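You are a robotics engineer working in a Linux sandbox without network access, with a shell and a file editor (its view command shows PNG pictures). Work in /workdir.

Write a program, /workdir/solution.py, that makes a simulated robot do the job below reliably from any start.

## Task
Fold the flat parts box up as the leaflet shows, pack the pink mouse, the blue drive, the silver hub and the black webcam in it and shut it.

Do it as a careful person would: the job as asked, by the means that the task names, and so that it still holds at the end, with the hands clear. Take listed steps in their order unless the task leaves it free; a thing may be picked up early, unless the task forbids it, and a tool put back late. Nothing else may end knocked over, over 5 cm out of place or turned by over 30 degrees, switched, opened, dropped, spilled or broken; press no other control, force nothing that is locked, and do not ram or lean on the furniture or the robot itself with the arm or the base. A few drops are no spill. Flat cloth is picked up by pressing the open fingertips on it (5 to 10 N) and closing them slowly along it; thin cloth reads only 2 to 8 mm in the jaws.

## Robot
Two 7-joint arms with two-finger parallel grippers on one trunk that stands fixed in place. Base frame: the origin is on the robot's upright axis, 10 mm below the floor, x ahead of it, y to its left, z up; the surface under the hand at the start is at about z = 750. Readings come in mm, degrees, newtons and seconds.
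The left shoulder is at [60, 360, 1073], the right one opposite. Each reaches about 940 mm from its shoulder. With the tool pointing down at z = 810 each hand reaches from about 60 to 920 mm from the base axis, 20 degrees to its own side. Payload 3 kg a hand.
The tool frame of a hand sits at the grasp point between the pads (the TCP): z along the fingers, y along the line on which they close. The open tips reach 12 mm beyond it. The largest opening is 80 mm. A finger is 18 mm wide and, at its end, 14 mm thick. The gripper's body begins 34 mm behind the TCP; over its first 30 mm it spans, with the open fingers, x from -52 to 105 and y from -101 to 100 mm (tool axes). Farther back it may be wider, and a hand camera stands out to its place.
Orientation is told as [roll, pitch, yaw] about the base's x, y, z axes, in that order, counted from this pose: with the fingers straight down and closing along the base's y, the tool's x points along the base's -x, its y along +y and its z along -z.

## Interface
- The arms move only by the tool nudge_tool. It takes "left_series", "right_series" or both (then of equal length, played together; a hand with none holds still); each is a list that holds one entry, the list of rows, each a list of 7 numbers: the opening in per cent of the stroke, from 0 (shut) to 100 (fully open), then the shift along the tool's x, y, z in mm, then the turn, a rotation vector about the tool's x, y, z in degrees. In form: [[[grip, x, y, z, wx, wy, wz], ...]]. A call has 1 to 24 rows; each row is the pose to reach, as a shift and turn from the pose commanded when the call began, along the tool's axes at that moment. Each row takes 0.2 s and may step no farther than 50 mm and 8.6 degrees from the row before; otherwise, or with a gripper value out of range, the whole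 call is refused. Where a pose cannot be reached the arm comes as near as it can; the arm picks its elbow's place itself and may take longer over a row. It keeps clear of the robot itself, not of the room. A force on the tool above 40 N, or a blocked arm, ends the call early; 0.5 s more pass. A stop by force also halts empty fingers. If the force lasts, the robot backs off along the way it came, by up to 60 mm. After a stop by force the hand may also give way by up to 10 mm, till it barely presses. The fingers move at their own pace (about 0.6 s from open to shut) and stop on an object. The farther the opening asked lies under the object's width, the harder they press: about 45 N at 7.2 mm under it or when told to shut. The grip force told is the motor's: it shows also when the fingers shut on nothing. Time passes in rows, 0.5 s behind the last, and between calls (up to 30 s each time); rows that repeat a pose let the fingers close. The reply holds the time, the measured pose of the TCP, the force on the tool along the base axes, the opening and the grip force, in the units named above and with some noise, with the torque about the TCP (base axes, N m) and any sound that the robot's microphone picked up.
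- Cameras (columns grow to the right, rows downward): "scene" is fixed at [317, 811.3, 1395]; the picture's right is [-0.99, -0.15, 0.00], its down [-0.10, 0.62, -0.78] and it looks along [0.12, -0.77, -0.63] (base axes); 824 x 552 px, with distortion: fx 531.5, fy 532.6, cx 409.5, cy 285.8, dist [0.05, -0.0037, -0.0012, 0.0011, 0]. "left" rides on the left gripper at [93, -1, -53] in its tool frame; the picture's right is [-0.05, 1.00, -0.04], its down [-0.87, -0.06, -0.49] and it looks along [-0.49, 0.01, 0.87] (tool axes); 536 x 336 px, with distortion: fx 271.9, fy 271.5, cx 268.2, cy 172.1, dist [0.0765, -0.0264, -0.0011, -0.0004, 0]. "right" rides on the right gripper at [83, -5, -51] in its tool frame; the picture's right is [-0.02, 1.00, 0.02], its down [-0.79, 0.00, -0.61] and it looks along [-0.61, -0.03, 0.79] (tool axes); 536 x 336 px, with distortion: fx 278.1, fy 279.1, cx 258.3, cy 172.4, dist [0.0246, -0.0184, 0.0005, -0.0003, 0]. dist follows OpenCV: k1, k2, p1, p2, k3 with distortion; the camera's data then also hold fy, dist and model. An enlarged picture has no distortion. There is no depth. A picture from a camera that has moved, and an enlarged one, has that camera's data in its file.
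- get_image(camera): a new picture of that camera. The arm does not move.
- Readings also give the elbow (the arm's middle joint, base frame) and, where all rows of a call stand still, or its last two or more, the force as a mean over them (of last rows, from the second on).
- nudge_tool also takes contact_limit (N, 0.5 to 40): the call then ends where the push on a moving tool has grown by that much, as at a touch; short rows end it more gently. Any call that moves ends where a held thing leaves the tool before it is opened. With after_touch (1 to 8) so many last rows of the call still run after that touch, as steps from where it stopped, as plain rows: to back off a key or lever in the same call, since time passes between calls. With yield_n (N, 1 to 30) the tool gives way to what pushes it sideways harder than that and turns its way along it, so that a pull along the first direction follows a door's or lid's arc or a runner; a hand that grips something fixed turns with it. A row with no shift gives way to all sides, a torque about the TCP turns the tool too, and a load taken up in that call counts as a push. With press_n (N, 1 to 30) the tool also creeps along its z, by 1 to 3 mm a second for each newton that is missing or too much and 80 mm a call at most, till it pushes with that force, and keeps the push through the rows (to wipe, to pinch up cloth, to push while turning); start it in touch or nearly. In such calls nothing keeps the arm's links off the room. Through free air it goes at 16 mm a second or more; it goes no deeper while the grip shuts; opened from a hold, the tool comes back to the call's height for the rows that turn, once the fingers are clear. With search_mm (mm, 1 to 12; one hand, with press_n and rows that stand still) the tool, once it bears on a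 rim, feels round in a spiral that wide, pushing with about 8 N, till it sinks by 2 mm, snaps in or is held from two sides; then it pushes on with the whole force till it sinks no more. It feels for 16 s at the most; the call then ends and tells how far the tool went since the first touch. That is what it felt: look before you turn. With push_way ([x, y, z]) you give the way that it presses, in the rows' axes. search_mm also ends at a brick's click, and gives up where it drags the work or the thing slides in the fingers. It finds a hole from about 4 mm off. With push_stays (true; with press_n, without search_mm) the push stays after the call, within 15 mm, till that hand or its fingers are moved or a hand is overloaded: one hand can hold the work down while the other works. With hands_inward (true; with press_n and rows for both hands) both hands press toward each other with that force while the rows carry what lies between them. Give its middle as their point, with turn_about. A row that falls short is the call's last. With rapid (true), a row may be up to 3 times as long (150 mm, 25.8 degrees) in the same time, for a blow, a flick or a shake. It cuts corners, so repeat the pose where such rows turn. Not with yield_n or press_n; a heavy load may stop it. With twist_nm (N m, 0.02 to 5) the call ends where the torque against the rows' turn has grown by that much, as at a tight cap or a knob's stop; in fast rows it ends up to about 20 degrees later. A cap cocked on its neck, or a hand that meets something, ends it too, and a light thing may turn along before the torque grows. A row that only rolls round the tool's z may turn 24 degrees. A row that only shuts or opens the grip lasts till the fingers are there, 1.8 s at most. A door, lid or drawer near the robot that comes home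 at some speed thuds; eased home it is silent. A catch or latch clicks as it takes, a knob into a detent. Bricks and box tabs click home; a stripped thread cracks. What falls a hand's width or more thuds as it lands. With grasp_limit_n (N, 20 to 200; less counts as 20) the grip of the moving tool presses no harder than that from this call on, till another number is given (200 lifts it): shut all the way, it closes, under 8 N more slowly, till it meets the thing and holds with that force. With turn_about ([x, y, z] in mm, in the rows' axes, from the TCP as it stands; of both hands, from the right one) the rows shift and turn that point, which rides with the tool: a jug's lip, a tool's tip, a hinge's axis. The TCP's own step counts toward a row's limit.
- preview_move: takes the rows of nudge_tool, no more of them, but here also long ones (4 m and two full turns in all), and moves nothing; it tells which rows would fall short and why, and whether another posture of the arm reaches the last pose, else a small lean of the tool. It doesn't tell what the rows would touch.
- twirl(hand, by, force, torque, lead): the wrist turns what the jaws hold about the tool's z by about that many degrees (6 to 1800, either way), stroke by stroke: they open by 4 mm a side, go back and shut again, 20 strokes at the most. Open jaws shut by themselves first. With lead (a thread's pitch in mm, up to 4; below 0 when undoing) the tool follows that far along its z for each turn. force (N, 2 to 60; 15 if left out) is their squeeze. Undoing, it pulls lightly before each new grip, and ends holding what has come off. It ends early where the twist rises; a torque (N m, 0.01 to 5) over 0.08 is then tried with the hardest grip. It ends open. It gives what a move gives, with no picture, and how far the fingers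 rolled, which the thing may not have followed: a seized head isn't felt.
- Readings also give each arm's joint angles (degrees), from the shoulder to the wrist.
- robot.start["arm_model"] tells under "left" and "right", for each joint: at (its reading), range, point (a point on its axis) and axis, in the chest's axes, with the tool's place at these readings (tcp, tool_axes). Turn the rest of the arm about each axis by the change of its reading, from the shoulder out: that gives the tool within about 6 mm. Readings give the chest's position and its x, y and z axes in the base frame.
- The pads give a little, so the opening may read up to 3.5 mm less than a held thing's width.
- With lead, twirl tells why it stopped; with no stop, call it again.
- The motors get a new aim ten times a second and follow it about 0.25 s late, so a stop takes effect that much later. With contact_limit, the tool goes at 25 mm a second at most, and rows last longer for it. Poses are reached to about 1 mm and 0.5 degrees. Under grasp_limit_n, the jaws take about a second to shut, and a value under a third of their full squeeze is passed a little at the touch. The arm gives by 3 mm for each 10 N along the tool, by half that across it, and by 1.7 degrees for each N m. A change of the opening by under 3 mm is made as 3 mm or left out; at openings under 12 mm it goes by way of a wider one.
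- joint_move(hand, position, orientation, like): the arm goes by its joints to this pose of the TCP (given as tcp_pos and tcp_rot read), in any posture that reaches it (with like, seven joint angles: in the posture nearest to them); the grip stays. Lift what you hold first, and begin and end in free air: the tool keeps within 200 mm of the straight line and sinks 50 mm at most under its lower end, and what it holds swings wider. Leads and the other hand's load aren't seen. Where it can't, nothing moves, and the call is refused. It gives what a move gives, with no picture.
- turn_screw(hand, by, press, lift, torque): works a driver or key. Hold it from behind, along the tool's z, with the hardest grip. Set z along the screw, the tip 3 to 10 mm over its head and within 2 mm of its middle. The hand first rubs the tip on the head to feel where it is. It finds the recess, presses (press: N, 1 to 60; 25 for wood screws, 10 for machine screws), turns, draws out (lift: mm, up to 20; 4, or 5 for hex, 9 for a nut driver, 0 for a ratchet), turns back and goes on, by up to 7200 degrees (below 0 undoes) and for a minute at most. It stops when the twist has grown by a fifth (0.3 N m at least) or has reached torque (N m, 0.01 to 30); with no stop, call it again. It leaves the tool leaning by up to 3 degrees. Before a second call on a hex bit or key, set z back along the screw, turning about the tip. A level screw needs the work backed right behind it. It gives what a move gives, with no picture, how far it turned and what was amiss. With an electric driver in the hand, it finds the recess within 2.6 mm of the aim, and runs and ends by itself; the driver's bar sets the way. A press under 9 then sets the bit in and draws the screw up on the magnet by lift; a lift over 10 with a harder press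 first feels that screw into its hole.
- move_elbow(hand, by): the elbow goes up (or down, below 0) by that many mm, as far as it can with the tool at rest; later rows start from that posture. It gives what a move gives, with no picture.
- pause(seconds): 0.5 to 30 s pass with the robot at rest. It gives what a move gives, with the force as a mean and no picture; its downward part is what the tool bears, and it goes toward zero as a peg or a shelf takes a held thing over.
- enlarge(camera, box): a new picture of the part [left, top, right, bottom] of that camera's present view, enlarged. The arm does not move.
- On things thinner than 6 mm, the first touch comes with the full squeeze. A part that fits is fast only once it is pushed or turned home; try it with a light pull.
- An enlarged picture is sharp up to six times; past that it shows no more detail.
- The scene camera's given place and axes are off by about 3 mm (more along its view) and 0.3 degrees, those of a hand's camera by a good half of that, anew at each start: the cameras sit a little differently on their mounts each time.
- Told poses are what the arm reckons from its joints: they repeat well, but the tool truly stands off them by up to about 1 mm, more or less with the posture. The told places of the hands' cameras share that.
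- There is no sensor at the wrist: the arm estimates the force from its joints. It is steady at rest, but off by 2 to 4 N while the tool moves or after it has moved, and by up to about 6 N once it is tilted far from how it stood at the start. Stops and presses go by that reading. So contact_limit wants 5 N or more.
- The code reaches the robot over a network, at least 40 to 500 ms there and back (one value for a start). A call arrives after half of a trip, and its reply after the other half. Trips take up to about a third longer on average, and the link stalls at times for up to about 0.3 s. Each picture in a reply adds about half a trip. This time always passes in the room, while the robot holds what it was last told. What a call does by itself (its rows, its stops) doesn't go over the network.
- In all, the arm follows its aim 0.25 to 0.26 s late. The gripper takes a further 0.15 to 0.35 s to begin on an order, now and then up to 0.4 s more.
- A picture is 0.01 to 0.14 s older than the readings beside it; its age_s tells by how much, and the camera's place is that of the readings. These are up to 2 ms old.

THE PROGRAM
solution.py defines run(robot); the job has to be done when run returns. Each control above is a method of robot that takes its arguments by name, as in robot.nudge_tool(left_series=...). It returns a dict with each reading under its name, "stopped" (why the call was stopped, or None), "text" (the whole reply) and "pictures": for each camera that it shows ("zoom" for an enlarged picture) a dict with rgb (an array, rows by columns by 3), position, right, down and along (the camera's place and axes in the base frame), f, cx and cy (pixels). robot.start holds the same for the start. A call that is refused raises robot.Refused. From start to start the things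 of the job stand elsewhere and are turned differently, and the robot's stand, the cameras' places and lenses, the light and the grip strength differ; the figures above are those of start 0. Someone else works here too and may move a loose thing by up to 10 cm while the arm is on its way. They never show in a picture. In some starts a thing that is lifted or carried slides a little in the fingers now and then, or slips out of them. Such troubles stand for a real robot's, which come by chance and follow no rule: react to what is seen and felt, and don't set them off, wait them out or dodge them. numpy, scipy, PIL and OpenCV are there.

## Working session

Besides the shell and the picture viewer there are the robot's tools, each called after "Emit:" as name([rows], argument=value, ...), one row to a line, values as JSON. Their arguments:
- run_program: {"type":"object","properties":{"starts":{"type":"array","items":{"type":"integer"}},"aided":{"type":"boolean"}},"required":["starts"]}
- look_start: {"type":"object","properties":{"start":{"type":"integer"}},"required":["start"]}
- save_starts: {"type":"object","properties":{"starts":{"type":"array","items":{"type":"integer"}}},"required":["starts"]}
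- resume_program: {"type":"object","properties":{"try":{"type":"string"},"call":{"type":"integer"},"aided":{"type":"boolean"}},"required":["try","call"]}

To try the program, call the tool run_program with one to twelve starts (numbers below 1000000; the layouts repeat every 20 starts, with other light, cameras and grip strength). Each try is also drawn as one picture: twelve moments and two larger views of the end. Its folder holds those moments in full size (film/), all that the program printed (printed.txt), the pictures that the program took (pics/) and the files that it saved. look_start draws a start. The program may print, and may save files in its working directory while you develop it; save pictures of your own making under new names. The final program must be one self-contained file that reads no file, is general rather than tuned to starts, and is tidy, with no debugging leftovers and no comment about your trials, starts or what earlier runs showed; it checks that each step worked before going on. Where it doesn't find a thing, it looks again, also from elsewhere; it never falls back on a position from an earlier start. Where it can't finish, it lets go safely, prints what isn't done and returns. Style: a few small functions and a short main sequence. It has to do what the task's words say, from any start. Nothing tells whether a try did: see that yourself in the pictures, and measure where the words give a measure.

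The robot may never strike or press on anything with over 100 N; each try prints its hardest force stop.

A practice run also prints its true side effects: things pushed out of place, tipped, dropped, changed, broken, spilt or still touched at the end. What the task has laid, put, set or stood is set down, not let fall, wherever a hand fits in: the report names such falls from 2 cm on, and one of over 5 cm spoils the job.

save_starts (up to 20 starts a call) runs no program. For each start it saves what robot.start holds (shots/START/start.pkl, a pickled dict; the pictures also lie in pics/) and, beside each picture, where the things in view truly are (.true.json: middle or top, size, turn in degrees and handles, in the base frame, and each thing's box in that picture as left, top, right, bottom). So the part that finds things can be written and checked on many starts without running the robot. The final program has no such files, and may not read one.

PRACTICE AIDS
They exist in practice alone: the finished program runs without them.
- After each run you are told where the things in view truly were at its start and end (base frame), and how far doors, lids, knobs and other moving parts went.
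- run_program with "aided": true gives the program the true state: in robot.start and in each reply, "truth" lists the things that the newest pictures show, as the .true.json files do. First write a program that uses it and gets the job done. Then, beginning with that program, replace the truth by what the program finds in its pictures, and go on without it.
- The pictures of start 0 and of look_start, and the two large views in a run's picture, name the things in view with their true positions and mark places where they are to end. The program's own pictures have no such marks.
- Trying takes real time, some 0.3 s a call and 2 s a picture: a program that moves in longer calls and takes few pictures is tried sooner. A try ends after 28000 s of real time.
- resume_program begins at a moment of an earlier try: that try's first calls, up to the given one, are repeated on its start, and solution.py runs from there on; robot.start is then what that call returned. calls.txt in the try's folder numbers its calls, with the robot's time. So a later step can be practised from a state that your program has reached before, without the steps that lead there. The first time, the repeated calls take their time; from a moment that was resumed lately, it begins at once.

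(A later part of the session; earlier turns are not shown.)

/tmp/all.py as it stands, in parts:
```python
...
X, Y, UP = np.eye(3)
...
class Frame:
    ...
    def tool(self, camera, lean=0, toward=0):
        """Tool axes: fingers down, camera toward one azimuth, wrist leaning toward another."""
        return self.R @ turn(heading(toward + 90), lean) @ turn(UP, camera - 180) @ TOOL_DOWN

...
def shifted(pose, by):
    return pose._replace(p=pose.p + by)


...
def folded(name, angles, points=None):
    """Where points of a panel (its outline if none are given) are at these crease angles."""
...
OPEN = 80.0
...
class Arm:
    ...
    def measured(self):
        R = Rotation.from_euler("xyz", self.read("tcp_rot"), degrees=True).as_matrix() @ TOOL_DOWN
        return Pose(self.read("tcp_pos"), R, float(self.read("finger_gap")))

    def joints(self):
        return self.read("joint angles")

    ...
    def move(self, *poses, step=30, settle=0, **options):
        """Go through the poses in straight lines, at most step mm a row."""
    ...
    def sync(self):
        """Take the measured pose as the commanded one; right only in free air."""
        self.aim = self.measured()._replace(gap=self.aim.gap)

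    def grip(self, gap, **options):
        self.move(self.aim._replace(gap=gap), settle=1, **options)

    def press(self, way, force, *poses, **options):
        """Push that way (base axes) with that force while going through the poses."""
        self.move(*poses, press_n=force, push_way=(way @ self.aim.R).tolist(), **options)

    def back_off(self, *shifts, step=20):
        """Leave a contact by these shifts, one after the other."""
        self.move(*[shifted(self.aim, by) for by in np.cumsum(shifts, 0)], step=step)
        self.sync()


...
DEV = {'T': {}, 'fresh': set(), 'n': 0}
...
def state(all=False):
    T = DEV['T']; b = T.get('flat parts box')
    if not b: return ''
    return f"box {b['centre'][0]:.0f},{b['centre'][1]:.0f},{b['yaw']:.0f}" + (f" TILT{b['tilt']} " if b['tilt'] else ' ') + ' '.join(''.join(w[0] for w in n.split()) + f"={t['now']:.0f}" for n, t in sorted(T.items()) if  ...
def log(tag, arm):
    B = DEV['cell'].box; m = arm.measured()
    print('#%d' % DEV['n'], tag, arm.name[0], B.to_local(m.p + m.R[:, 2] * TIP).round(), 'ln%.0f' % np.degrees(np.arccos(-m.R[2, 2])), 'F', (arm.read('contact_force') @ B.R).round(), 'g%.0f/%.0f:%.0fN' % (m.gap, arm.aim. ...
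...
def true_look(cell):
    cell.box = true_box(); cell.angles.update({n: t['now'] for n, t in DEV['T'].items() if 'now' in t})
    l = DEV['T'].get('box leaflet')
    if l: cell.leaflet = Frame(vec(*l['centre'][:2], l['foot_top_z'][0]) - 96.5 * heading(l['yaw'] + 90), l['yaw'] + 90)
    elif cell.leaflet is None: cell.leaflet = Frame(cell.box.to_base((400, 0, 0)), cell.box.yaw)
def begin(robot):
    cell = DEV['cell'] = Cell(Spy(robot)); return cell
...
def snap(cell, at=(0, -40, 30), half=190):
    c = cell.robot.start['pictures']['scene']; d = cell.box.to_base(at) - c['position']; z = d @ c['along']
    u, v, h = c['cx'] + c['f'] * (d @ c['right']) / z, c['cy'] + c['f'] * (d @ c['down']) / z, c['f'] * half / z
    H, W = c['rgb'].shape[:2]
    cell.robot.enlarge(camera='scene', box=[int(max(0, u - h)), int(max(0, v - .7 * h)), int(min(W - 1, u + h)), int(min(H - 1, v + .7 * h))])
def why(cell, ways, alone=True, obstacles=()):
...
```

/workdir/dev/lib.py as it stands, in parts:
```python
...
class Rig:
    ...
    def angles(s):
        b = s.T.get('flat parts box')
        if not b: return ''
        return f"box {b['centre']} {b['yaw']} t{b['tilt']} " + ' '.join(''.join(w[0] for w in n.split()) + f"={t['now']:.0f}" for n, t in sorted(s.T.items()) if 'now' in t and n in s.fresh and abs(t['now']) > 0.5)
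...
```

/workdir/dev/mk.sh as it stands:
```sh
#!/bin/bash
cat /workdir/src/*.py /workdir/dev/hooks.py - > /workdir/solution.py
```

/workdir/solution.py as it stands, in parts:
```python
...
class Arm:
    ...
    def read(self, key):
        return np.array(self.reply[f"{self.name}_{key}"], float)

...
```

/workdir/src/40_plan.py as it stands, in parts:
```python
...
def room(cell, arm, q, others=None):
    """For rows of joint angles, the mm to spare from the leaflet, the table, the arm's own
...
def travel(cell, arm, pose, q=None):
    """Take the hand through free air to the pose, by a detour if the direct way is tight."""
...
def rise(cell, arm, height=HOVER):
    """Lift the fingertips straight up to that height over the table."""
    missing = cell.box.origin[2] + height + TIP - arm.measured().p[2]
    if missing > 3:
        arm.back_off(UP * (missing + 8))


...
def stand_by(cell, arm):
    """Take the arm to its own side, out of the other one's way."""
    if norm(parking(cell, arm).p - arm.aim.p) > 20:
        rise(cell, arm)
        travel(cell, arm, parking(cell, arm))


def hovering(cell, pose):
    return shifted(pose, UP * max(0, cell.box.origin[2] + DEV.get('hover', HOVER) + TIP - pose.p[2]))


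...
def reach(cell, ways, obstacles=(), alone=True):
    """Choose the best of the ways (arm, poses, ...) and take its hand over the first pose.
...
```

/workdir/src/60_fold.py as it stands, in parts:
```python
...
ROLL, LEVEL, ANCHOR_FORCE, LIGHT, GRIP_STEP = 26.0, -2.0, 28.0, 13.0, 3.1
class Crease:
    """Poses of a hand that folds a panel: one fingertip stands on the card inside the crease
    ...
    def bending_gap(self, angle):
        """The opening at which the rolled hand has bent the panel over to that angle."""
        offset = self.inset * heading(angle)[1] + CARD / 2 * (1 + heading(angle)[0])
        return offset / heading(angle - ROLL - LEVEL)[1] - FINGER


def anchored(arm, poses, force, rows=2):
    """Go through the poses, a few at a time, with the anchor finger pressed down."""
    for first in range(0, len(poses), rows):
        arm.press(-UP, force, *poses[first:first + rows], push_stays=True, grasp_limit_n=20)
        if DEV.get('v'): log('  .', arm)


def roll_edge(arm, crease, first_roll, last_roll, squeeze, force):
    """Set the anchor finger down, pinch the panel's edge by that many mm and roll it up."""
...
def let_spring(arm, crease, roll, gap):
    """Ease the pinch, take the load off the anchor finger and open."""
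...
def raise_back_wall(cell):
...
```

View /workdir/pics/m.png

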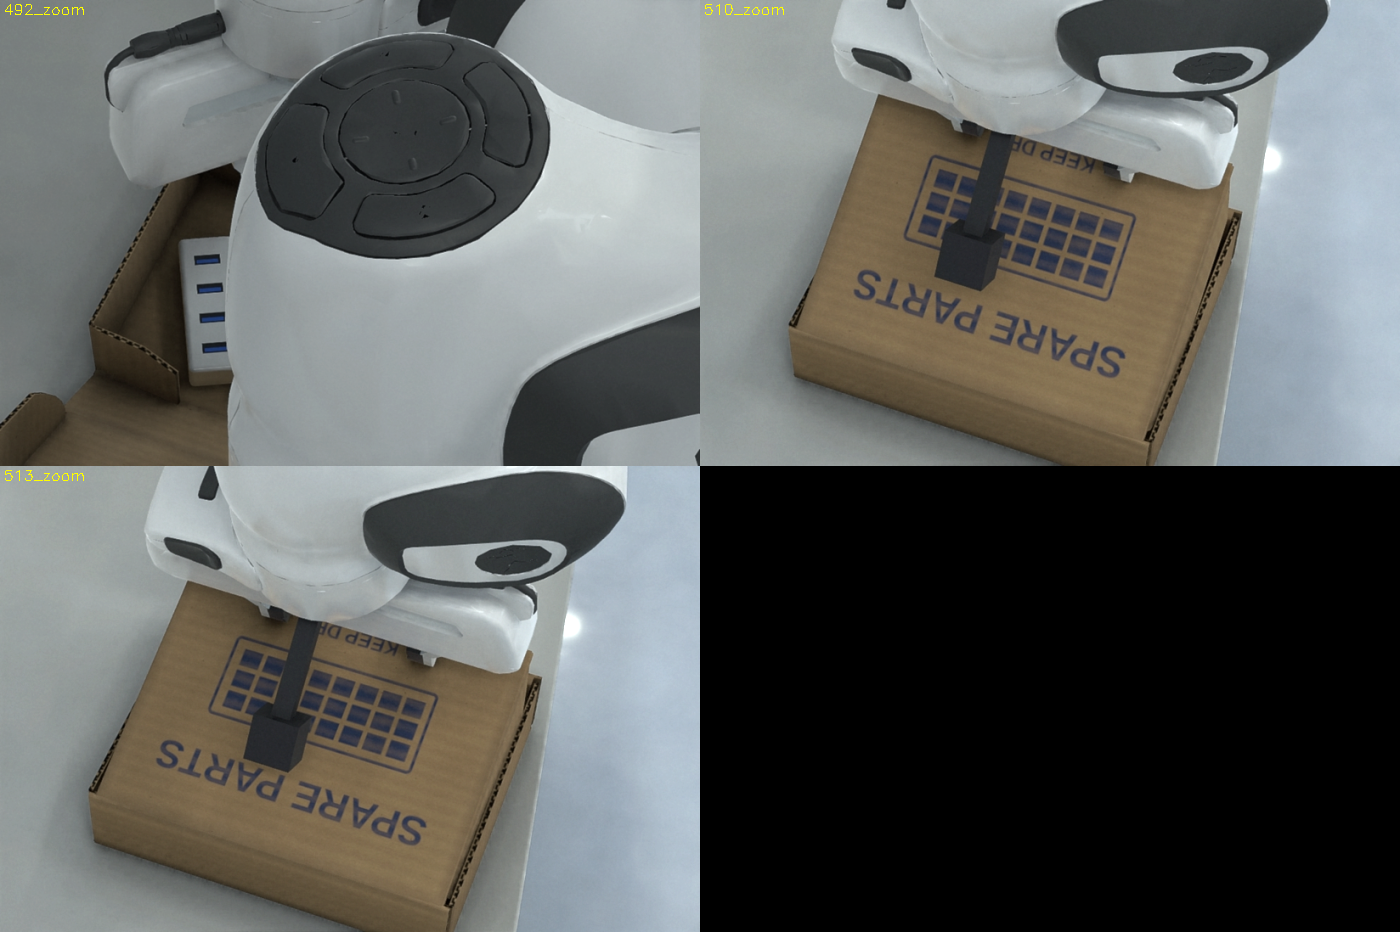

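```bash
cd /workdir && dev/mk.sh <<'E'
def shut_lid(cell):
    true_look(cell)
    box = cell.box
    front = lambda y, z: box.pose((0, y, z), box.tool(-90, 25, -90), OPEN)
    holder, poses = reach(cell, [(cell.right, [front(-100, 30), front(-91, 30)])])
    holder.move(*poses, step=15); log('stop', holder)

    def pushing(camera, wall, lid):
        R = box.tool(camera, 20, 90)
        centre = folded("lid", {"back wall": wall, "lid": lid}, [(0, 215, -9)])[0]
        return shifted(box.pose(centre, R, 70), 8 * R[:, 2])

    rest = cell.angles['back wall'], cell.angles.get('lid', 0)
    path = [rest, (50, 5), (70, 8), (89, 12), (90, 30), (90, 50), (90, 70), (90, 82), (90, 88)]
    ways = [(cell.left, [shifted(pushing(camera, *rest), box.R @ Y * 75)] + [pushing(camera, *at) for at in path]) for camera in (90,)]
    why(cell, ways, False)
    arm, _, poses = reach(cell, [(a, p[:5], p) for a, p in ways], alone=False)
    first = lambda wall, y: shifted(box.pose(folded("lid", {"back wall": wall, "lid": 0}, [(0, y, -9)])[0], poses[0].R, 70), 8 * poses[0].R[:, 2])
    arm.move(shifted(first(rest[0], 268), box.R @ Y * 25), first(rest[0], 268), first(50, 268), first(70, 250), step=15)
    for k, pose in enumerate(poses[4:8]):
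        arm.move(pose, step=12); log('lid', arm)
    holder.move(front(-94, 30), front(-94, 56), front(-77, 56), step=8); log('tuck', holder)
    print('room', room(cell, arm, arm.joints(), holder.joints()))
    arm.move(poses[8], step=4); log('lid', arm); snap(cell)
    holder.back_off(box.R @ Y * -40); log('free', arm)
    arm.move(poses[9], step=4); log('lid', arm)
    arm.press(-UP, 15, settle=9); log('press', arm); snap(cell)
    rise(cell, arm, 200); log('off', arm); snap(cell)
    cell.robot.pause(seconds=5); log('later', arm); print(state(True))

def run(robot):
    cell = begin(robot); L, R = cell.arms; true_look(cell)
    DEV['hover'] = 170
    try: shut_lid(cell)
    except Trouble as e: print(e); snap(cell)
E
```

```text
(no output)
```

Emit:
resume_program(try="085_start5", call=429, aided=true)

```text
start 5: the program ran to its end; ended at 776 s after 24 calls; force stops 0; side effects: none; picture: runs/086_start5/film.png
truly, at the start (base frame, mm): flat parts box middle [512.0, 245.0, 739.0], turned -13.0 degrees; pink mouse middle [396.0, -223.0, 754.0], turned 66.0 degrees; flat parts box inside top [512.0, 247.0, 741.0], turned -13.0 degrees; blue drive middle [602.0, -51.0, 746.0], turned 83.0 degrees; silver hub middle [564.0, -283.0, 747.0], turned -108.0 degrees; black webcam middle [495.0, -42.0, 750.0], turned -64.0 degrees; flat parts box front wall middle [489.0, 143.0, 739.0], turned to -0.0 degrees (shut 90.0, open 0.0); flat parts box wall top middle [484.0, 118.0, 739.0], turned to -0.0 degrees (shut 90.0, open 0.0); flat parts box left side middle [391.0, 272.0, 739.0], turned to -0.0 degrees (shut 90.0, open 0.0); flat parts box left front ear middle [368.0, 168.0, 739.0], turned to -0.0 degrees (shut 90.0, open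 0.0); flat parts box inner wall middle [478.0, 93.0, 739.0], turned to 0.0 degrees (shut 90.0, open 0.0); flat parts box back wall middle [535.0, 347.0, 739.0], turned to -0.0 degrees (shut 90.0, open 0.0); flat parts box right side middle [633.0, 218.0, 739.0], turned to 0.0 degrees (shut 90.0, open 0.0); flat parts box right front ear middle [610.0, 114.0, 739.0], turned to -0.0 degrees (shut 90.0, open 0.0); flat parts box left back ear middle [414.0, 373.0, 739.0], turned to 0.0 degrees (shut 90.0, open 0.0); flat parts box right back ear middle [656.0, 319.0, 739.0], turned to 0.0 degrees (shut 90.0, open 0.0)
truly, at the end (base frame, mm): flat parts box middle [493.0, 125.0, 739.0], turned -18.0 degrees; blue drive middle [488.0, 178.0, 749.0], turned 162.0 degrees; silver hub middle [553.0, 131.0, 750.0], turned -81.0 degrees; flat parts box wall top middle [469.0, 51.0, 785.0], turned to 85.4 degrees (shut 90.0, open 0.0); flat parts box front wall middle [468.0, 48.0, 762.0], turned to 89.4 degrees (shut 90.0, open 0.0); flat parts box inner wall middle [470.0, 54.0, 763.0], turned to 93.7 degrees (shut 90.0, open 0.0); flat parts box lid flap middle [510.0, 179.0, 919.0], turned to 90.5 degrees (shut 90.0, open 0.0); flat parts box left front ear middle [400.0, 73.0, 762.0], turned to 89.6 degrees (shut 90.0, open 0.0); flat parts box right front ear middle [539.0, 28.0, 762.0], turned to 89.6 degrees (shut 90.0, open 0.0); flat parts box lid middle [521.0, 213.0, 849.0], turned to 52.7 degrees (shut 90.0, open 0.0); flat parts box left side middle [397.0, 157.0, 762.0], turned to 90.0 degrees (shut 90.0, open 0.0); flat parts box left lid wing middle [423.0, 226.0, 848.0], turned to 86.9 degrees (shut 90.0, open 0.0); flat parts box right side middle [590.0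, 94.0, 762.0], turned to 89.4 degrees (shut 90.0, open 0.0); flat parts box right lid wing middle [610.0, 166.0, 848.0], turned to 85.3 degrees (shut 90.0, open 0.0); flat parts box left back ear middle [445.0, 225.0, 762.0], turned to 86.9 degrees (shut 90.0, open 0.0); flat parts box right back ear middle [590.0, 178.0, 762.0], turned to 86.4 degrees (shut 90.0, open 0.0)
truly, parts that move: flat parts box front wall turns from 90 (shut) to 0 (open) degrees: -0 at the start, -0 to 89.4 on the way, 89.4 at the end; flat parts box wall top turns from 90 (shut) to 0 (open) degrees: -0 at the start, -0 to 85.4 on the way, 85.4 at the end; flat parts box left side turns from 90 (shut) to 0 (open) degrees: -0 at the start, -0 to 90.1 on the way, 90 at the end; flat parts box left front ear turns from 90 (shut) to 0 (open) degrees: -0 at the start, -0 to 89.6 on the way, 89.6 at the end; flat parts box inner wall turns from 90 (shut) to 0 (open) degrees: 0 at the start, 0 to 93.7 on the way, 93.7 at the end; flat parts box back wall turns from 90 (shut) to 0 (open) degrees: -0 at the start, -0 to 90.6 on the way, 90.4 at the end; flat parts box right side turns from 90 (shut) to 0 (open) degrees: 0 at the start, 0 to 89.6 on the way, 89.4 at the end; flat parts box right front ear turns from 90 (shut) to 0 (open) degrees: -0 at the start, -0 to 89.6 on the way, 89.6 at the end
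reach [20.] 0.0
#7 stop r [  1. -92.  30.] ln25 F [ 1. -2.  1.] g80/80:0N box 494,127,-18 bw=28 f=90 fw=89 iw=94 lbe=84 lfe=90 ls=90 lw=87 rbe=84 rs=90 rw=85 wt=85 
  why l sw0 j4@6:35 room@1:110 other@10:14 dq16 | sw-30 j4@6:36 room@1:110 other@10:14 dq15 | sw30 j4@7:34 room@1:110 other@10:14 dq17 free inf
reach [20.] 0.0
#11 lid l [ -0.  73. 128.] ln20 F [-1.  3.  1.] g70/70:0N box 493,126,-18 bw=90 lbe=90 l=11 
#12 lid l [ -0.  43. 121.] ln20 F [ 0.  4. -0.] g70/70:0N box 493,126,-18 TILT1 l=30 
#13 lid l [  0.  18. 104.] ln20 F [-0.  4.  1.] g70/70:0N box 493,126,-18 l=50 rbe=90 
#14 lid l [-0. -1. 79.] ln20 F [-1.  2.  2.] g70/70:0N box 493,126,-18 l=69 rw=87 
#15 tuck r [  1. -78.  56.] ln25 F [ 0. -2.  1.] g80/80:0N box 493,126,-18 f=95 
room [8.8]
#16 lid l [-0. -6. 62.] ln20 F [0. 3. 5.] g70/70:0N box 493,126,-18 f=109 l=81 
#18 free l [-0. -6. 62.] ln20 F [0. 3. 5.] g70/70:0N box 493,125,-18 f=96 
#19 lid l [-0. -9. 53.] ln20 F [-0.  1.  2.] g70/70:0N box 493,125,-18 f=92 l=88 
#20 press l [ 0. -9. 47.] ln20 F [-5.  0. 15.] g70/70:0N box 493,125,-18 f=90 l=92 
#22 off l [  0.  -9. 204.] ln20 F [-0. -0. -0.] g70/70:0N box 493,125,-18 l=53 rw=85 
#24 later l [  0.  -9. 204.] ln20 F [-0. -0. -0.] g70/70:0N box 493,125,-18 rfe=90 
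box 493,125,-18 bw=90 f=90 fw=89 iw=94 lbe=90 lfe=90 ls=90 lw=87 l=53 rbe=90 rfe=90 rs=89 rw=85 wt=85
```

```bash
cd /workdir && for r in 080 081 082; do echo == $r; sed -n '/^def why/,$p' runs/${r}_start5/solution.py | tail -n +10; done; cut -c1-150 runs/081_start5/printed.txt | head -70
```

```text
== 080
def run(robot):
    cell = begin(robot)
    true_look(cell); box = cell.box; L, R = cell.arms
    try:
        arm, (top,) = reach(cell, [(R, [box.pose((0, -77, 50), box.tool(c), 80)]) for c in (-90, 90)])
        R.move(top, step=15); R.move(shifted(top, -3 * UP), step=3); R.press(-UP, 25, settle=12); log('top', R); print(R.reply['text'][-300:])
        rise(cell, R); log('off', R)
        hold_front_wall(cell)
        overfold_ear(cell, 'left back ear'); overfold_ear(cell, 'right back ear')
        R.grip(30); rise(cell, R)
        attempt(cell, L, 'flap', 0, 90, 160)
        attempt(cell, L, 'right wing', 215, 90, 160)
        attempt(cell, L, 'left wing', 215, -90, 160)
        stand_by(cell, L); print(state(True))
    except Trouble as e:
        print(e)
    snap(cell, (0, 100, 30), 260)
== 081
def run(robot):
    cell = begin(robot)
    true_look(cell); box = cell.box; L, R = cell.arms
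    try:
        R.grip(30); rise(cell, R)
        hold_front_wall(cell, 80)
        overfold_ear(cell, 'left back ear')
        R.grip(30); rise(cell, R)
        hold_front_wall(cell, -80)
        overfold_ear(cell, 'right back ear')
        R.grip(30); rise(cell, R)
        attempt(cell, L, 'flap', 0, 90, 160)
        attempt(cell, L, 'right wing', 215, 90, 160)
        attempt(cell, L, 'left wing', 215, -90, 160)
        stand_by(cell, L); print(state(True))
    except Trouble as e:
        print(e)
    snap(cell, (0, 100, 30), 260)
== 082
def run(robot):
    cell = begin(robot)
    true_look(cell); box = cell.box; L, R = cell.arms
    try:
        raise_back_wall(cell)
        shut_lid(cell)
        print(state(True))
    except Trouble as e:
        print(e); snap(cell, (0, 100, 30), 260)
reach [20. 20.] 0.0
#9 hold r [ 80. -78.  24.] ln0 F [0. 1. 0.] g10/0:39N box 525,212,-18 fw=90 iw=93 lbe=70 ls=92 rbe=73 rfe=90 rs=90 wt=88 
reach [ 2. 20.  9.] 0.0
#13 ear l [-77.  47.  22.] ln0 F [-1.  1. -0.] g0/0:30N box 524,212,-18 lbe=161 
#14 back l [-71. 104.  22.] ln0 F [ 1. -2. -0.] g0/0:30N box 525,212,-18 lbe=84 
reach [20. 20.] 0.0
#21 hold r [-80. -78.  24.] ln0 F [ 1. -0.  1.] g10/0:39N box 525,212,-18  
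reach [ 2.  7. 10.] 0.0
#24 ear l [77. 48. 22.] ln0 F [-2.  1.  0.] g0/0:31N box 525,212,-18 rbe=162 
#25 back l [ 70. 103.  22.] ln0 F [-2. -1.  0.] g0/0:30N box 525,212,-18 rbe=84 
--- flap left
#44 lifted 1 h0 l [  1. 278.  15.] ln19 F [-10.   3.  29.] g62/57:17N box 526,213,-18 f=44 wt=85 
#47  off l [ -0. 284.  25.] ln20 F [-1. -1. -0.] g80/80:0N box 525,211,-18 f=18 
#58 lifted -2 h8 l [  2. 272.  18.] ln25 F [-10.  -0.  37.] g54/46:14N box 526,210,-18 f=67 
#65 bent l [  2. 251.  14.] ln26 F [-0.  6. 18.] g25/5:19N box 512,166,-18 f=39 
#67  off l [ -0. 228.  51.] ln26 F [-1. -0.  0.] g80/80:0N box 507,158,-18  
#80 lifted -13 h16 l [  2. 259.  11.] ln25 F [-4.  3. 24.] g23/24:0N box 508,161,-18 f=134 
#84 bent l [  2. 251.   9.] ln26 F [-1.  6. 16.] g7/5:23N box 508,160,-18 f=163 
   #85 stopped in row 2 (left hand): the held thing left the tool; the commanded pose is now the measured one
#85 FAIL the left arm: stopped in row 2 l [ -1. 230.  45.] ln26 F [-1. -1. -0.] g6/5:0N box 493,125,-18 f=94 
--- right wing left
#102 lifted 0 h1 l [ 97. 215.  15.] ln19 F [-3. -1. 30.] g62/56:16N box 494,125,-18 f=90 rw=45 
#105  off l [103. 215.  23.] ln20 F [-2.  0. -1.] g80/80:0N box 491,125,-18 rw=19 
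#116 lifted -1 h8 l [ 90. 215.  17.] ln26 F [ 2. -0. 24.] g49/48:0N box 492,125,-18 rw=75 
#124 bent l [ 72. 215.  10.] ln27 F [ 7.  2. 16.] g10/5:22N box 491,125,-18 rw=153 
   #125 stopped in row 2 (left hand): the held thing left the tool; the commanded pose is now the measured one
#125 FAIL the left arm: stopped in row 2 l [ 46. 215.  43.] ln26 F [-1.  2. -1.] g4/5:2N box 452,137,-18 TILT4 rw=103 
--- left wing left
#140 lifted 2 h0 l [-93. 215.  16.] ln19 F [-9. -1. 30.] g62/56:15N box 454,138,-18 lw=50 rw=85 
#143  off l [-102.  215.   26.] ln20 F [-1. -2.  0.] g80/80:0N box 455,137,-18 lw=22 
#153 lifted 1 h10 l [-86. 215.  17.] ln25 F [-8.  1. 24.] g48/48:0N box 455,137,-18 lw=85 
#161 bent l [-68. 215.  10.] ln26 F [-8.  0. 18.] g8/4:20N box 457,136,-18 lw=159 
   #162 stopped in row 2 (left hand): the held thing left the tool; the commanded pose is now the measured one
#162 FAIL the left arm: stopped in row 2 l [-47. 215.  49.] ln26 F [-0. -2. -0.] g5/4:0N box 492,124,-18 lw=94 
box 492,124,-18 bw=-0 f=90 fw=89 iw=94 lbe=83 ls=92 lw=87 l=0 rbe=84 rfe=90 rs=90 rw=85 wt=85
```

```bash
cd /workdir && sed -n '226,238p' runs/081_start5/calls.txt | cut -c1-120; cat > /tmp/shut.py <<'E'
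def shut_lid(cell):
    true_look(cell)
    box = cell.box
    front = lambda y, z: box.pose((0, y, z), box.tool(-90, 25, -90), OPEN)
    holder, poses = reach(cell, [(cell.right, [front(-100, 30), front(-91, 30)])])
    holder.move(*poses, step=15); log('stop', holder)

    def pushing(wall, lid, y=215):
        R = box.tool(90, 20, 90)
        centre = folded("lid", {"back wall": wall, "lid": lid}, [(0, y, -9)])[0]
        return shifted(box.pose(centre, R, 70), 8 * R[:, 2])

    rest = cell.angles['back wall'], cell.angles.get('lid', 0)
    arm, poses = reach(cell, [(cell.left, [shifted(pushing(*rest, 268), box.R @ Y * 40), pushing(*rest, 268), pushing(50, 3, 268), pushing(70, 6, 250), pushing(89, 12, 240)])], alone=False)
    arm.move(*poses, step=15); log('lid', arm)
    for lid in (20, 30, 40, 48, 56):
        arm.move(pushing(90, lid), step=8); log('lid', arm)
    snap(cell)
    tip = lambda lid, flap: folded('flap', {'back wall': 90, 'lid': lid, 'flap': flap}, [(0, 315.5, 0)])[0]
    tuck = lambda lid, flap, d=0: front(tip(lid, flap)[1] - 3 - d, tip(lid, flap)[2] - 14)
    f = cell.angles['flap']
    holder.move(front(-120, 35), tuck(56, f, 30), tuck(56, f), step=15); log('tuck', holder)
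    for a in (80, 95, 110):
        holder.move(tuck(56, a), step=5); log('tuck', holder)
    print('room', room(cell, arm, arm.joints(), holder.joints()))
    for lid in (60, 64, 68):
        holder.move(tuck(lid, 108), step=5)
        arm.move(pushing(90, lid), step=5); log('lid', arm)
    holder.move(front(-76, 56), step=8); log('tuck', holder)
    for lid in (72, 76, 82):
        arm.move(pushing(90, lid), step=4); log('lid', arm)
    holder.back_off(box.R @ Y * -40); log('free', arm)
    arm.move(pushing(90, 88), step=4); log('lid', arm)
    arm.press(-UP, 15, settle=9); log('press', arm); snap(cell)
    rise(cell, arm, 200); log('off', arm); snap(cell)
    cell.robot.pause(seconds=5); log('later', arm); print(state(True))
E
cat /tmp/shut.py - <<'E' | dev/mk.sh
def crease_panel(cell, name, station, flip, angle):
    arm = cell.left
    for attempt in range(4):
        true_look(cell)
        rest = cell.angles.get(name, 0)
        if rest > 0.59 * (angle - 11.6) - 8: break
        crease = Crease(cell.box, name, station, flip, rest)
        if not attempt:
            stand_by(cell, cell.right)
            travel(cell, arm, hovering(cell, crease.pose(LEVEL, crease.wide)))
        try:
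            if rest < 8:
                roll_edge(arm, crease, LEVEL, 20, 6, ANCHOR_FORCE)
                let_spring(arm, crease, 20, OPEN)
                continue
            roll = np.degrees((crease.edge_height - 18) / 89)
            roll_edge(arm, crease, max(roll, 0.5), ROLL, 3, 22)
            gap = arm.aim.gap
            while arm.measured().gap > crease.bending_gap(angle) + 1.5 and gap > 4:
                gap -= GRIP_STEP
                anchored(arm, [crease.pose(ROLL, gap + 2)._replace(gap=gap)] * 2, 16)
            log('bent', arm)
            anchored(arm, [crease.pose(ROLL, g) for g in np.arange(gap + 6, 66, 4)], 12, 4); log('open', arm)
            arm.move(crease.pose(ROLL, arm.aim.gap, 11), step=5)
            arm.move(crease.pose(ROLL, OPEN, 14), step=6); arm.sync(); log(' off', arm)
        except Trouble as e:
            log('FAIL ' + str(e)[:30], arm); arm.back_off(UP * 14); arm.grip(80)
    rise(cell, arm)

def run(robot):
    cell = begin(robot); L, R = cell.arms; true_look(cell)
    try:
        R.grip(30); rise(cell, R)
        crease_panel(cell, 'right wing', 215, 90, 125)
        crease_panel(cell, 'left wing', 215, -90, 125)
        crease_panel(cell, 'flap', 0, 90, 120)
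        raise_back_wall(cell)
        print('RAISED', DEV['n'], state(True))
        DEV['hover'] = 170
        rise(cell, L, 180)
        shut_lid(cell)
    except Trouble as e: print(e, state(True)); snap(cell)
E
```

```text
226 399.9 s nudge_tool
227 401.4 s nudge_tool
228 402.9 s nudge_tool
229 404.4 s nudge_tool
230 406.4 s joint_move
231 409.3 s joint_move
232 412.7 s joint_move
233 414.5 s joint_move
234 416.3 s nudge_tool
235 417.8 s nudge_tool
236 419.1 s nudge_tool
237 420.8 s nudge_tool
238 422.5 s nudge_tool
```

Emit:
resume_program(try="081_start5", call=227, aided=true)

```text
start 5: the program ran to its end; ended at 675 s after 175 calls; force stops 1, the hardest at 40 N; side effects: sp box flap is still touched; picture: runs/087_start5/film.png
truly, at the start (base frame, mm): flat parts box middle [512.0, 245.0, 739.0], turned -13.0 degrees; pink mouse middle [396.0, -223.0, 754.0], turned 66.0 degrees; flat parts box inside top [512.0, 247.0, 741.0], turned -13.0 degrees; blue drive middle [602.0, -51.0, 746.0], turned 83.0 degrees; silver hub middle [564.0, -283.0, 747.0], turned -108.0 degrees; black webcam middle [495.0, -42.0, 750.0], turned -64.0 degrees; flat parts box front wall middle [489.0, 143.0, 739.0], turned to -0.0 degrees (shut 90.0, open 0.0); flat parts box wall top middle [484.0, 118.0, 739.0], turned to -0.0 degrees (shut 90.0, open 0.0); flat parts box left side middle [391.0, 272.0, 739.0], turned to -0.0 degrees (shut 90.0, open 0.0); flat parts box left front ear middle [368.0, 168.0, 739.0], turned to -0.0 degrees (shut 90.0, open 0.0); flat parts box inner wall middle [478.0, 93.0, 739.0], turned to 0.0 degrees (shut 90.0, open 0.0); flat parts box back wall middle [535.0, 347.0, 739.0], turned to -0.0 degrees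 (shut 90.0, open 0.0); flat parts box right side middle [633.0, 218.0, 739.0], turned to 0.0 degrees (shut 90.0, open 0.0); flat parts box right front ear middle [610.0, 114.0, 739.0], turned to -0.0 degrees (shut 90.0, open 0.0); flat parts box left back ear middle [414.0, 373.0, 739.0], turned to 0.0 degrees (shut 90.0, open 0.0); flat parts box right back ear middle [656.0, 319.0, 739.0], turned to 0.0 degrees (shut 90.0, open 0.0)
truly, at the end (base frame, mm): flat parts box middle [492.0, 111.0, 739.0], turned -17.0 degrees; silver hub middle [564.0, -283.0, 747.0], turned -108.0 degrees; flat parts box lid flap middle [514.0, 180.0, 937.0], turned to -51.2 degrees (shut 90.0, open 0.0); flat parts box wall top middle [469.0, 36.0, 785.0], turned to 84.9 degrees (shut 90.0, open 0.0); flat parts box inner wall middle [470.0, 40.0, 763.0], turned to 94.2 degrees (shut 90.0, open 0.0); flat parts box front wall middle [468.0, 33.0, 762.0], turned to 89.4 degrees (shut 90.0, open 0.0); flat parts box left front ear middle [399.0, 58.0, 762.0], turned to 89.6 degrees (shut 90.0, open 0.0); flat parts box lid middle [518.0, 192.0, 849.0], turned to 53.0 degrees (shut 90.0, open 0.0); flat parts box left side middle [395.0, 141.0, 762.0], turned to 89.0 degrees (shut 90.0, open 0.0); flat parts box right side middle [590.0, 80.0, 762.0], turned to 89.0 degrees (shut 90.0, open 0.0); flat parts box back wall middle [521.0, 201.0, 758.0], turned to 54.4 degrees (shut 90.0, open 0.0); flat parts box left back ear middle [443.0, 210.0, 762.0], turned to 86.4 degrees (shut 90.0, open 0.0); flat parts box right back ear middle [589.0, 164.0, 762.0], turned to 86.4 degrees (shut 90.0, open 0.0); flat parts box left lid wing middle [408.0, 225.0, 852.0], turned to 2.6 degrees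 (shut 90.0, open 0.0); flat parts box right lid wing middle [626.0, 156.0, 852.0], turned to 1.9 degrees (shut 90.0, open 0.0); box leaflet middle [932.0, -2.0, 870.0], turned -100.0 degrees
truly, parts that move: flat parts box front wall turns from 90 (shut) to 0 (open) degrees: -0 at the start, -0 to 89.7 on the way, 89.4 at the end; flat parts box wall top turns from 90 (shut) to 0 (open) degrees: -0 at the start, -0 to 89 on the way, 84.9 at the end; flat parts box left side turns from 90 (shut) to 0 (open) degrees: -0 at the start, -0 to 91.5 on the way, 89 at the end; flat parts box left front ear turns from 90 (shut) to 0 (open) degrees: -0 at the start, -0 to 89.6 on the way, 89.6 at the end; flat parts box inner wall turns from 90 (shut) to 0 (open) degrees: 0 at the start, 0 to 94.3 on the way, 94.2 at the end; flat parts box back wall turns from 90 (shut) to 0 (open) degrees: -0 at the start, -0.1 to 91.2 on the way, 54.4 at the end; flat parts box right side turns from 90 (shut) to 0 (open) degrees: 0 at the start, 0 to 89.7 on the way, 89 at the end; flat parts box right front ear turns from 90 (shut) to 0 (open) degrees: -0 at the start, -0 to -0 on the way, -0 at the end
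 [102. -20.  30.] ln40 F [-3.  1.  5.] g3/0:38N box 522,206,-18 TILT2 bw=29 lbe=85 l=-0 rbe=84 
RAISED 139 box 522,206,-18 bw=28 f=58 fw=89 iw=94 lbe=85 ls=90 lw=64 l=-1 rbe=84 rs=90 rw=60 wt=85
reach [20.] 0.0
#144 stop r [  1. -91.  30.] ln25 F [ 1. -1. -0.] g80/80:0N box 522,206,-18  
reach [20.] 0.0
#148 lid l [  1.  69. 153.] ln20 F [-1.  3.  2.] g70/70:0N box 522,206,-18 bw=91 f=-37 l=11 rbe=90 
#149 lid l [ -1.  60. 134.] ln19 F [-9.  2. 22.] g70/70:0N box 522,206,-18 f=-82 lbe=90 l=18 
#150 lid l [  1.  44. 124.] ln20 F [-1.  1.  9.] g70/70:0N box 523,206,-18 f=-105 l=30 
#151 lid l [ -0.  30. 115.] ln20 F [-1.  1.  4.] g70/70:0N box 523,206,-18 f=-99 l=40 
#152 lid l [  0.  23. 109.] ln20 F [-1.  7.  8.] g70/70:0N box 523,205,-18 f=-91 lbe=98 lw=59 l=45 rbe=98 rw=58 
#153 lid l [ 0. 13. 99.] ln20 F [-0.  6.  4.] g70/70:0N box 523,205,-18 f=-53 lbe=105 lw=40 l=53 rbe=105 rw=40 
#155 tuck r [  0. -82. 105.] ln25 F [ 0. -1. -0.] g80/80:0N box 522,203,-18 lbe=96 rbe=96 
#156 tuck r [  0. -74.  93.] ln25 F [ 0.  0. -1.] g80/80:0N box 522,203,-18 lbe=93 rbe=93 
#157 tuck r [  0. -68.  87.] ln25 F [-0. -2.  2.] g80/80:0N box 522,203,-18 f=-60 lbe=91 rbe=91 
#158 tuck r [  0. -59.  84.] ln25 F [ 1. -3.  1.] g80/80:0N box 522,203,-18 f=-80 
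room [3.1]
#160 lid l [ 0. 10. 96.] ln20 F [-2.  7.  9.] g70/70:0N box 522,204,-18 f=-83 lw=36 l=56 rw=36 
#162 lid l [ 0.  7. 91.] ln20 F [-3.  9.  8.] g70/70:0N box 522,204,-18 f=-96 lw=29 l=60 rw=29 
#164 lid l [ 0.  2. 85.] ln20 F [-3.  5.  7.] g70/70:0N box 523,205,-18 f=-104 lw=22 l=64 rw=22 
#165 tuck r [  1. -77.  56.] ln25 F [-0. -3.  1.] g80/80:0N box 523,205,-18 f=-84 lw=20 rw=20 
#166 lid l [ 0. -0. 79.] ln20 F [1. 5. 7.] g70/70:0N box 523,205,-18 f=-88 lw=16 l=68 rw=16 
#167 lid l [ 0. -4. 72.] ln20 F [0. 4. 4.] g70/70:0N box 522,204,-18 f=-83 lbe=93 lw=10 l=73 rw=10 
#168 lid l [ 0. -7. 64.] ln20 F [-0.  4.  9.] g70/70:0N box 522,203,-18 f=-68 lw=2 l=79 rw=2 
#169 free l [ 0. -7. 64.] ln20 F [-0.  4.  9.] g70/70:0N box 522,203,-18 f=-56 
#170 lid l [ 0. -9. 55.] ln20 F [-0.  3.  7.] g70/70:0N box 522,202,-18 lw=-12 l=86 rw=-12 
#171 press l [ 0. -9. 50.] ln20 F [-1.  0. 14.] g70/70:0N box 522,202,-18 lw=-18 l=89 rw=-18 
#173 off l [ -0. -10. 203.] ln20 F [ 0.  1. -0.] g70/70:0N box 492,111,-17 bw=54 f=-51 lbe=86 lfe=90 l=53 rbe=86 
#175 later l [ -0. -10. 203.] ln20 F [ 0.  1. -0.] g70/70:0N box 492,111,-17  
box 492,111,-17 bw=54 f=-51 fw=89 iw=94 lbe=86 lfe=90 ls=89 lw=-18 l=53 rbe=86 rs=89 rw=-18 wt=85
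```

```bash
cd /workdir && head -32 runs/087_start5/printed.txt | cut -c1-130
```

```text
#22 lifted -0 h1 l [ 97. 215.  16.] ln19 F [ 0. -3. 27.] g59/53:15N box 527,212,-18 fw=89 iw=94 lbe=84 ls=92 rbe=84 rs=90 rw=45 wt
#25  off l [102. 214.  22.] ln20 F [-1.  1. -0.] g80/80:0N box 521,214,-18 rw=19 
#36 lifted -3 h8 l [ 89. 216.  17.] ln26 F [ 1.  0. 26.] g47/45:5N box 522,214,-18 rw=76 
#42 bent l [ 80. 216.  13.] ln26 F [ 4.  1. 18.] g26/27:0N box 521,214,-18 rw=112 
#45 open l [ 92. 216.  21.] ln25 F [-3.  1. 13.] g65/65:0N box 517,216,-17 rw=60 
#47  off l [100. 215.  32.] ln26 F [-2.  1. -1.] g80/80:0N box 517,215,-18  
#61 lifted 4 h0 l [-94. 216.  16.] ln19 F [-9. -4. 30.] g64/60:17N box 518,216,-18 lw=45 
   #62 stopped in row 1 (left hand): 40 N 
#62 FAIL the left arm: stopped in row 1 l [-94. 217.  18.] ln18 F [-2. -1.  5.] g74/64:0N box 521,215,-18 lw=19 
#74 lifted 1 h8 l [-85. 216.  18.] ln26 F [-6. -2. 23.] g50/48:1N box 520,216,-18 lw=83 
#81 bent l [-75. 216.  13.] ln26 F [-5. -1. 16.] g26/27:0N box 521,215,-18 lw=116 
#84 open l [-90. 216.  21.] ln25 F [ 1. -0. 13.] g64/65:0N box 524,214,-18 lw=64 
#86  off l [-100.  215.   33.] ln26 F [ 0. -0.  1.] g79/80:0N box 522,214,-18  
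#100 lifted 1 h0 l [  0. 278.  15.] ln19 F [-10.   3.  33.] g62/57:18N box 523,215,-18 f=44 
#103  off l [  0. 284.  25.] ln20 F [-0. -2.  0.] g80/80:0N box 523,212,-18 f=19 
#114 lifted -2 h8 l [  0. 271.  17.] ln26 F [-4.  6. 25.] g47/46:5N box 522,209,-18 f=73 
#120 bent l [  1. 260.  15.] ln27 F [-1.  4. 15.] g27/27:1N box 522,207,-18 f=107 
#123 open l [  1. 274.  22.] ln26 F [-2. -2. 12.] g65/65:0N box 522,203,-18 f=58 
#125  off l [ -0. 282.  33.] ln26 F [-1. -1. -0.] g80/80:0N box 521,205,-18  
reach [20. 20. -5. 18.] 0.0
#131 grip l [101. -20.  28.] ln40 F [-1. -1.  2.] g3/0:39N box 521,205,-18  
#132 tipped l [102. -14.  46.] ln31 F [-1. -1.  0.] g3/0:39N box 522,206,-18 TILT9 bw=7 l=2 
#133 tipped l [102.   7.  78.] ln11 F [-1. -2.  1.] g3/0:39N box 525,216,-18 TILT28 bw=22 l=6 
#134 tipped l [102.  37.  99.] ln10 F [-2.  0.  1.] g3/0:39N box 531,234,-18 TILT47 bw=41 lbe=86 
#135 tipped l [102.  72. 109.] ln30 F [-1. -2.  3.] g3/0:39N box 538,257,-18 TILT67 bw=63 lbe=88 l=4 rbe=88 
#136 tipped l [101. 108. 106.] ln50 F [ 1. -1.  1.] g3/0:39N box 546,282,-18 TILT87 bw=85 l=2 rbe=89 
#137 back l [102. -20.  30.] ln40 F [-3.  1.  5.] g3/0:38N box 522,206,-18 TILT2 bw=29 lbe=85 l=-0 rbe=84 
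RAISED 139 box 522,206,-18 bw=28 f=58 fw=89 iw=94 lbe=85 ls=90 lw=64 l=-1 rbe=84 rs=90 rw=60 wt=85
reach [20.] 0.0
#144 stop r [  1. -91.  30.] ln25 F [ 1. -1. -0.] g80/80:0N box 522,206,-18  
reach [20.] 0.0
#148 lid l [  1.  69. 153.] ln20 F [-1.  3.  2.] g70/70:0N box 522,206,-18 bw=91 f=-37 l=11 rbe=90 
```

```bash
cd /workdir && python - <<'E'
s=open('solution.py').read()
s=s.replace("pushing(70, 6, 250), pushing(89, 12, 240)","pushing(70, 6, 270), pushing(89, 12, 270)")
s=s.replace("arm.move(pushing(90, lid), step=8); log('lid', arm)","arm.move(pushing(90, lid, np.interp(lid, (30, 56), (270, 215))), step=8); log('lid', arm)")
s=s.replace("215, 90, 125","215, 90, 165").replace("215, -90, 125","215, -90, 165").replace("0, 90, 120","0, 90, 135")
open('solution.py','w').write(s)
E
```

```text
(no output)
```

Emit:
resume_program(try="081_start5", call=227, aided=true)

```text
start 5: the program ran to its end; ended at 772 s after 248 calls; force stops 3, the hardest at 50 N; side effects: sp box lid is still touched; sp box flap is still touched; picture: runs/088_start5/film.png
truly, at the start (base frame, mm): flat parts box middle [512.0, 245.0, 739.0], turned -13.0 degrees; pink mouse middle [396.0, -223.0, 754.0], turned 66.0 degrees; flat parts box inside top [512.0, 247.0, 741.0], turned -13.0 degrees; blue drive middle [602.0, -51.0, 746.0], turned 83.0 degrees; silver hub middle [564.0, -283.0, 747.0], turned -108.0 degrees; black webcam middle [495.0, -42.0, 750.0], turned -64.0 degrees; flat parts box front wall middle [489.0, 143.0, 739.0], turned to -0.0 degrees (shut 90.0, open 0.0); flat parts box wall top middle [484.0, 118.0, 739.0], turned to -0.0 degrees (shut 90.0, open 0.0); flat parts box left side middle [391.0, 272.0, 739.0], turned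 to -0.0 degrees (shut 90.0, open 0.0); flat parts box left front ear middle [368.0, 168.0, 739.0], turned to -0.0 degrees (shut 90.0, open 0.0); flat parts box inner wall middle [478.0, 93.0, 739.0], turned to 0.0 degrees (shut 90.0, open 0.0); flat parts box back wall middle [535.0, 347.0, 739.0], turned to -0.0 degrees (shut 90.0, open 0.0); flat parts box right side middle [633.0, 218.0, 739.0], turned to 0.0 degrees (shut 90.0, open 0.0); flat parts box right front ear middle [610.0, 114.0, 739.0], turned to -0.0 degrees (shut 90.0, open 0.0); flat parts box left back ear middle [414.0, 373.0, 739.0], turned to 0.0 degrees (shut 90.0, open 0.0); flat parts box right back ear middle [656.0, 319.0, 739.0], turned to 0.0 degrees (shut 90.0, open 0.0)
truly, at the end (base frame, mm): flat parts box middle [506.0, 186.0, 739.0], turned -19.0 degrees; flat parts box inside top [507.0, 188.0, 741.0], turned -19.0 degrees; blue drive middle [602.0, -51.0, 746.0], turned 83.0 degrees; silver hub middle [564.0, -283.0, 747.0], turned -108.0 degrees; flat parts box lid middle [513.0, 207.0, 833.0], turned to 51.4 degrees (shut 90.0, open 0.0); flat parts box wall top middle [481.0, 112.0, 785.0], turned to 85.0 degrees (shut 90.0, open 0.0); flat parts box inner wall middle [482.0, 116.0, 763.0], turned to 94.1 degrees (shut 90.0, open 0.0); flat parts box front wall middle [480.0, 109.0, 762.0], turned to 89.4 degrees (shut 90.0, open 0.0); flat parts box left front ear middle [412.0, 136.0, 762.0], turned to 89.6 degrees (shut 90.0, open 0.0); flat parts box back wall middle [533.0, 264.0, 762.0], turned to 89.7 degrees (shut 90.0, open 0.0); flat parts box lid flap middle [491.0, 142.0, 896.0], turned to -19.2 degrees (shut 90.0, open 0.0); flat parts box left lid wing middle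 [418.0, 226.0, 821.0], turned to 91.1 degrees (shut 90.0, open 0.0); flat parts box right lid wing middle [601.0, 164.0, 821.0], turned to 88.8 degrees (shut 90.0, open 0.0); flat parts box left back ear middle [460.0, 285.0, 762.0], turned to 89.5 degrees (shut 90.0, open 0.0); flat parts box right back ear middle [604.0, 236.0, 762.0], turned to 89.5 degrees (shut 90.0, open 0.0); flat parts box left side middle [410.0, 219.0, 762.0], turned to 89.8 degrees (shut 90.0, open 0.0)
truly, parts that move: flat parts box front wall turns from 90 (shut) to 0 (open) degrees: -0 at the start, -0 to 90.6 on the way, 89.4 at the end; flat parts box wall top turns from 90 (shut) to 0 (open) degrees: -0 at the start, -0 to 86.2 on the way, 85 at the end; flat parts box left side turns from 90 (shut) to 0 (open) degrees: -0 at the start, -0 to 91.5 on the way, 89.8 at the end; flat parts box left front ear turns from 90 (shut) to 0 (open) degrees: -0 at the start, -0 to 90 on the way, 89.6 at the end; flat parts box inner wall turns from 90 (shut) to 0 (open) degrees: 0 at the start, 0 to 94.3 on the way, 94.1 at the end; flat parts box back wall turns from 90 (shut) to 0 (open) degrees: -0 at the start, -0.1 to 91.6 on the way, 89.7 at the end; flat parts box right side turns from 90 (shut) to 0 (open) degrees: 0 at the start, 0 to 89.9 on the way, 89.1 at the end; flat parts box right front ear turns from 90 (shut) to 0 (open) degrees: -0 at the start, -0 to -0 on the way, -0 at the end
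/0:39N box 512,214,-19 TILT10 bw=8 l=2 
#213 tipped l [102.   7.  77.] ln11 F [-1. -1.  2.] g3/0:39N box 516,224,-19 TILT28 bw=22 l=6 
#214 tipped l [102.  36.  99.] ln10 F [-2. -1.  2.] g3/0:39N box 521,241,-19 TILT47 bw=41 lbe=86 
#215 tipped l [102.  73. 109.] ln29 F [-1.  1.  2.] g3/0:39N box 530,264,-18 TILT67 bw=63 lbe=88 l=4 rbe=88 
#216 tipped l [101. 108. 107.] ln50 F [ 1. -0.  2.] g3/0:39N box 537,289,-18 TILT87 bw=85 l=2 rbe=89 
#217 back l [102. -20.  30.] ln40 F [-3.  1.  6.] g3/0:39N box 513,214,-19 TILT1 bw=30 lbe=85 l=-0 rbe=84 
RAISED 219 box 513,214,-19 bw=29 f=70 fw=89 iw=94 lbe=85 ls=90 lw=91 l=-1 rbe=84 rs=90 rw=89 wt=85
reach [20.] 0.0
#224 stop r [  1. -92.  30.] ln25 F [ 0. -1.  2.] g80/80:0N box 513,215,-19  
reach [20.] 0.0
#228 lid l [  0.  62. 182.] ln20 F [-1.  2.  1.] g70/70:0N box 516,221,-19 TILT22 bw=78 f=61 lbe=89 l=6 rbe=89 
#229 lid l [ -0.  40. 177.] ln20 F [-1.  2.  0.] g70/70:1N box 516,221,-19 TILT33 bw=82 
#230 lid l [  0.  17. 169.] ln20 F [0. 4. 2.] g70/70:0N box 516,220,-19 TILT36 bw=91 l=11 
#231 lid l [  1.  14. 144.] ln20 F [-0. 14. 12.] g70/70:0N box 516,218,-19 TILT30 f=44 lbe=109 l=30 rbe=109 
#232 lid l [  2.  13. 123.] ln19 F [-2. 16. 14.] g70/70:0N box 516,217,-19 TILT26 f=-49 lbe=115 l=51 rbe=115 
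#233 lid l [-0. 13. 99.] ln20 F [-0.  7.  5.] g70/70:0N box 515,216,-19 TILT11 f=-15 lbe=110 l=58 rbe=110 
#235 tuck r [  0. -79.  98.] ln25 F [ 1. -4.  2.] g80/80:0N box 505,188,-19 f=-24 lbe=90 lfe=90 l=44 rbe=90 
#236 tuck r [  0. -75.  94.] ln26 F [ 2. -5.  3.] g80/80:0N box 505,188,-19 f=-28 
#237 tuck r [  1. -69.  88.] ln26 F [ 0. -9.  3.] g80/80:0N box 505,188,-19 bw=89 f=-15 
#238 tuck r [  2. -61.  84.] ln26 F [ -0. -10.   2.] g80/80:0N box 505,188,-19 l=39 
room [5.4]
#240 lid l [  0.  13. 100.] ln20 F [-7. 10. 16.] g70/70:0N box 505,188,-19 f=-18 l=42 
#242 lid l [ 1. 11. 96.] ln20 F [-8. 16. 21.] g70/70:0N box 506,188,-19 f=-22 l=48 
#244 lid l [ 1.  9. 92.] ln20 F [-9. 18. 23.] g70/70:0N box 506,187,-19 bw=85 f=-26 l=55 
#245 tuck r [  1. -79.  52.] ln26 F [ 3. -8. -8.] g80/80:0N box 506,187,-19 bw=90 l=51 
#246 lid l [ 1.  4. 90.] ln20 F [-10.  12.  34.] g70/70:0N box 506,187,-19 f=-29 
   #247 stopped in row 2 (left hand): 44 N 
the left arm: stopped in row 2 (left hand): the force on the tool passed its limit at 44 N (the readings are from after the stop); the commanded pose is now the measured one box 506,186,-19 bw=90 f=-19 fw=89 iw=94 lbe=90 lfe=90 ls=90 lw=91 l=51 rbe=90 rs=89 rw=89 wt=85
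```

```bash
cd /workdir && grep -n 'bent\|FAIL\|open' runs/088_start5/printed.txt | cut -c1-130
```

```text
4:#50 bent l [ 71. 216.  15.] ln27 F [ 7.  1. 16.] g24/2:18N box 489,223,-17 rw=44 
5:#54 open l [ 91. 216.  21.] ln26 F [-7.  2. 13.] g64/64:0N box 490,225,-18 rw=36 
8:#76 bent l [ 71. 215.  11.] ln27 F [ 7.  1. 15.] g9/3:19N box 493,225,-18 rw=154 
9:#80 open l [ 92. 216.  21.] ln25 F [-5.  2. 12.] g65/65:0N box 489,227,-17 rw=89 
12:#92 FAIL the left arm: stopped in row 2 l [-100.  216.    1.] ln2 F [-1.  0.  2.] g66/63:0N box 489,227,-17  
14:#103 FAIL the left arm: stopped in row 2 l [-94. 216.  15.] ln14 F [-3. -2. 10.] g74/60:0N box 495,225,-18 lw=10 
16:#131 bent l [-67. 216.   9.] ln26 F [-7. -0. 19.] g9/3:0N box 504,219,-20 lw=38 
17:#135 open l [-91. 216.  21.] ln25 F [ 1. -1. 13.] g65/65:0N box 507,218,-19  
20:#157 bent l [-67. 216.  10.] ln26 F [-8. -1. 18.] g9/2:20N box 509,218,-19 lw=156 
21:#161 open l [-90. 216.  21.] ln25 F [-1. -0. 13.] g64/64:0N box 511,217,-19 lw=91 
26:#200 bent l [  1. 258.  12.] ln26 F [-2.  3. 16.] g21/21:0N box 511,215,-19 f=130 
27:#203 open l [  2. 272.  21.] ln25 F [-2. -5. 13.] g63/63:0N box 511,210,-19 f=70 
```

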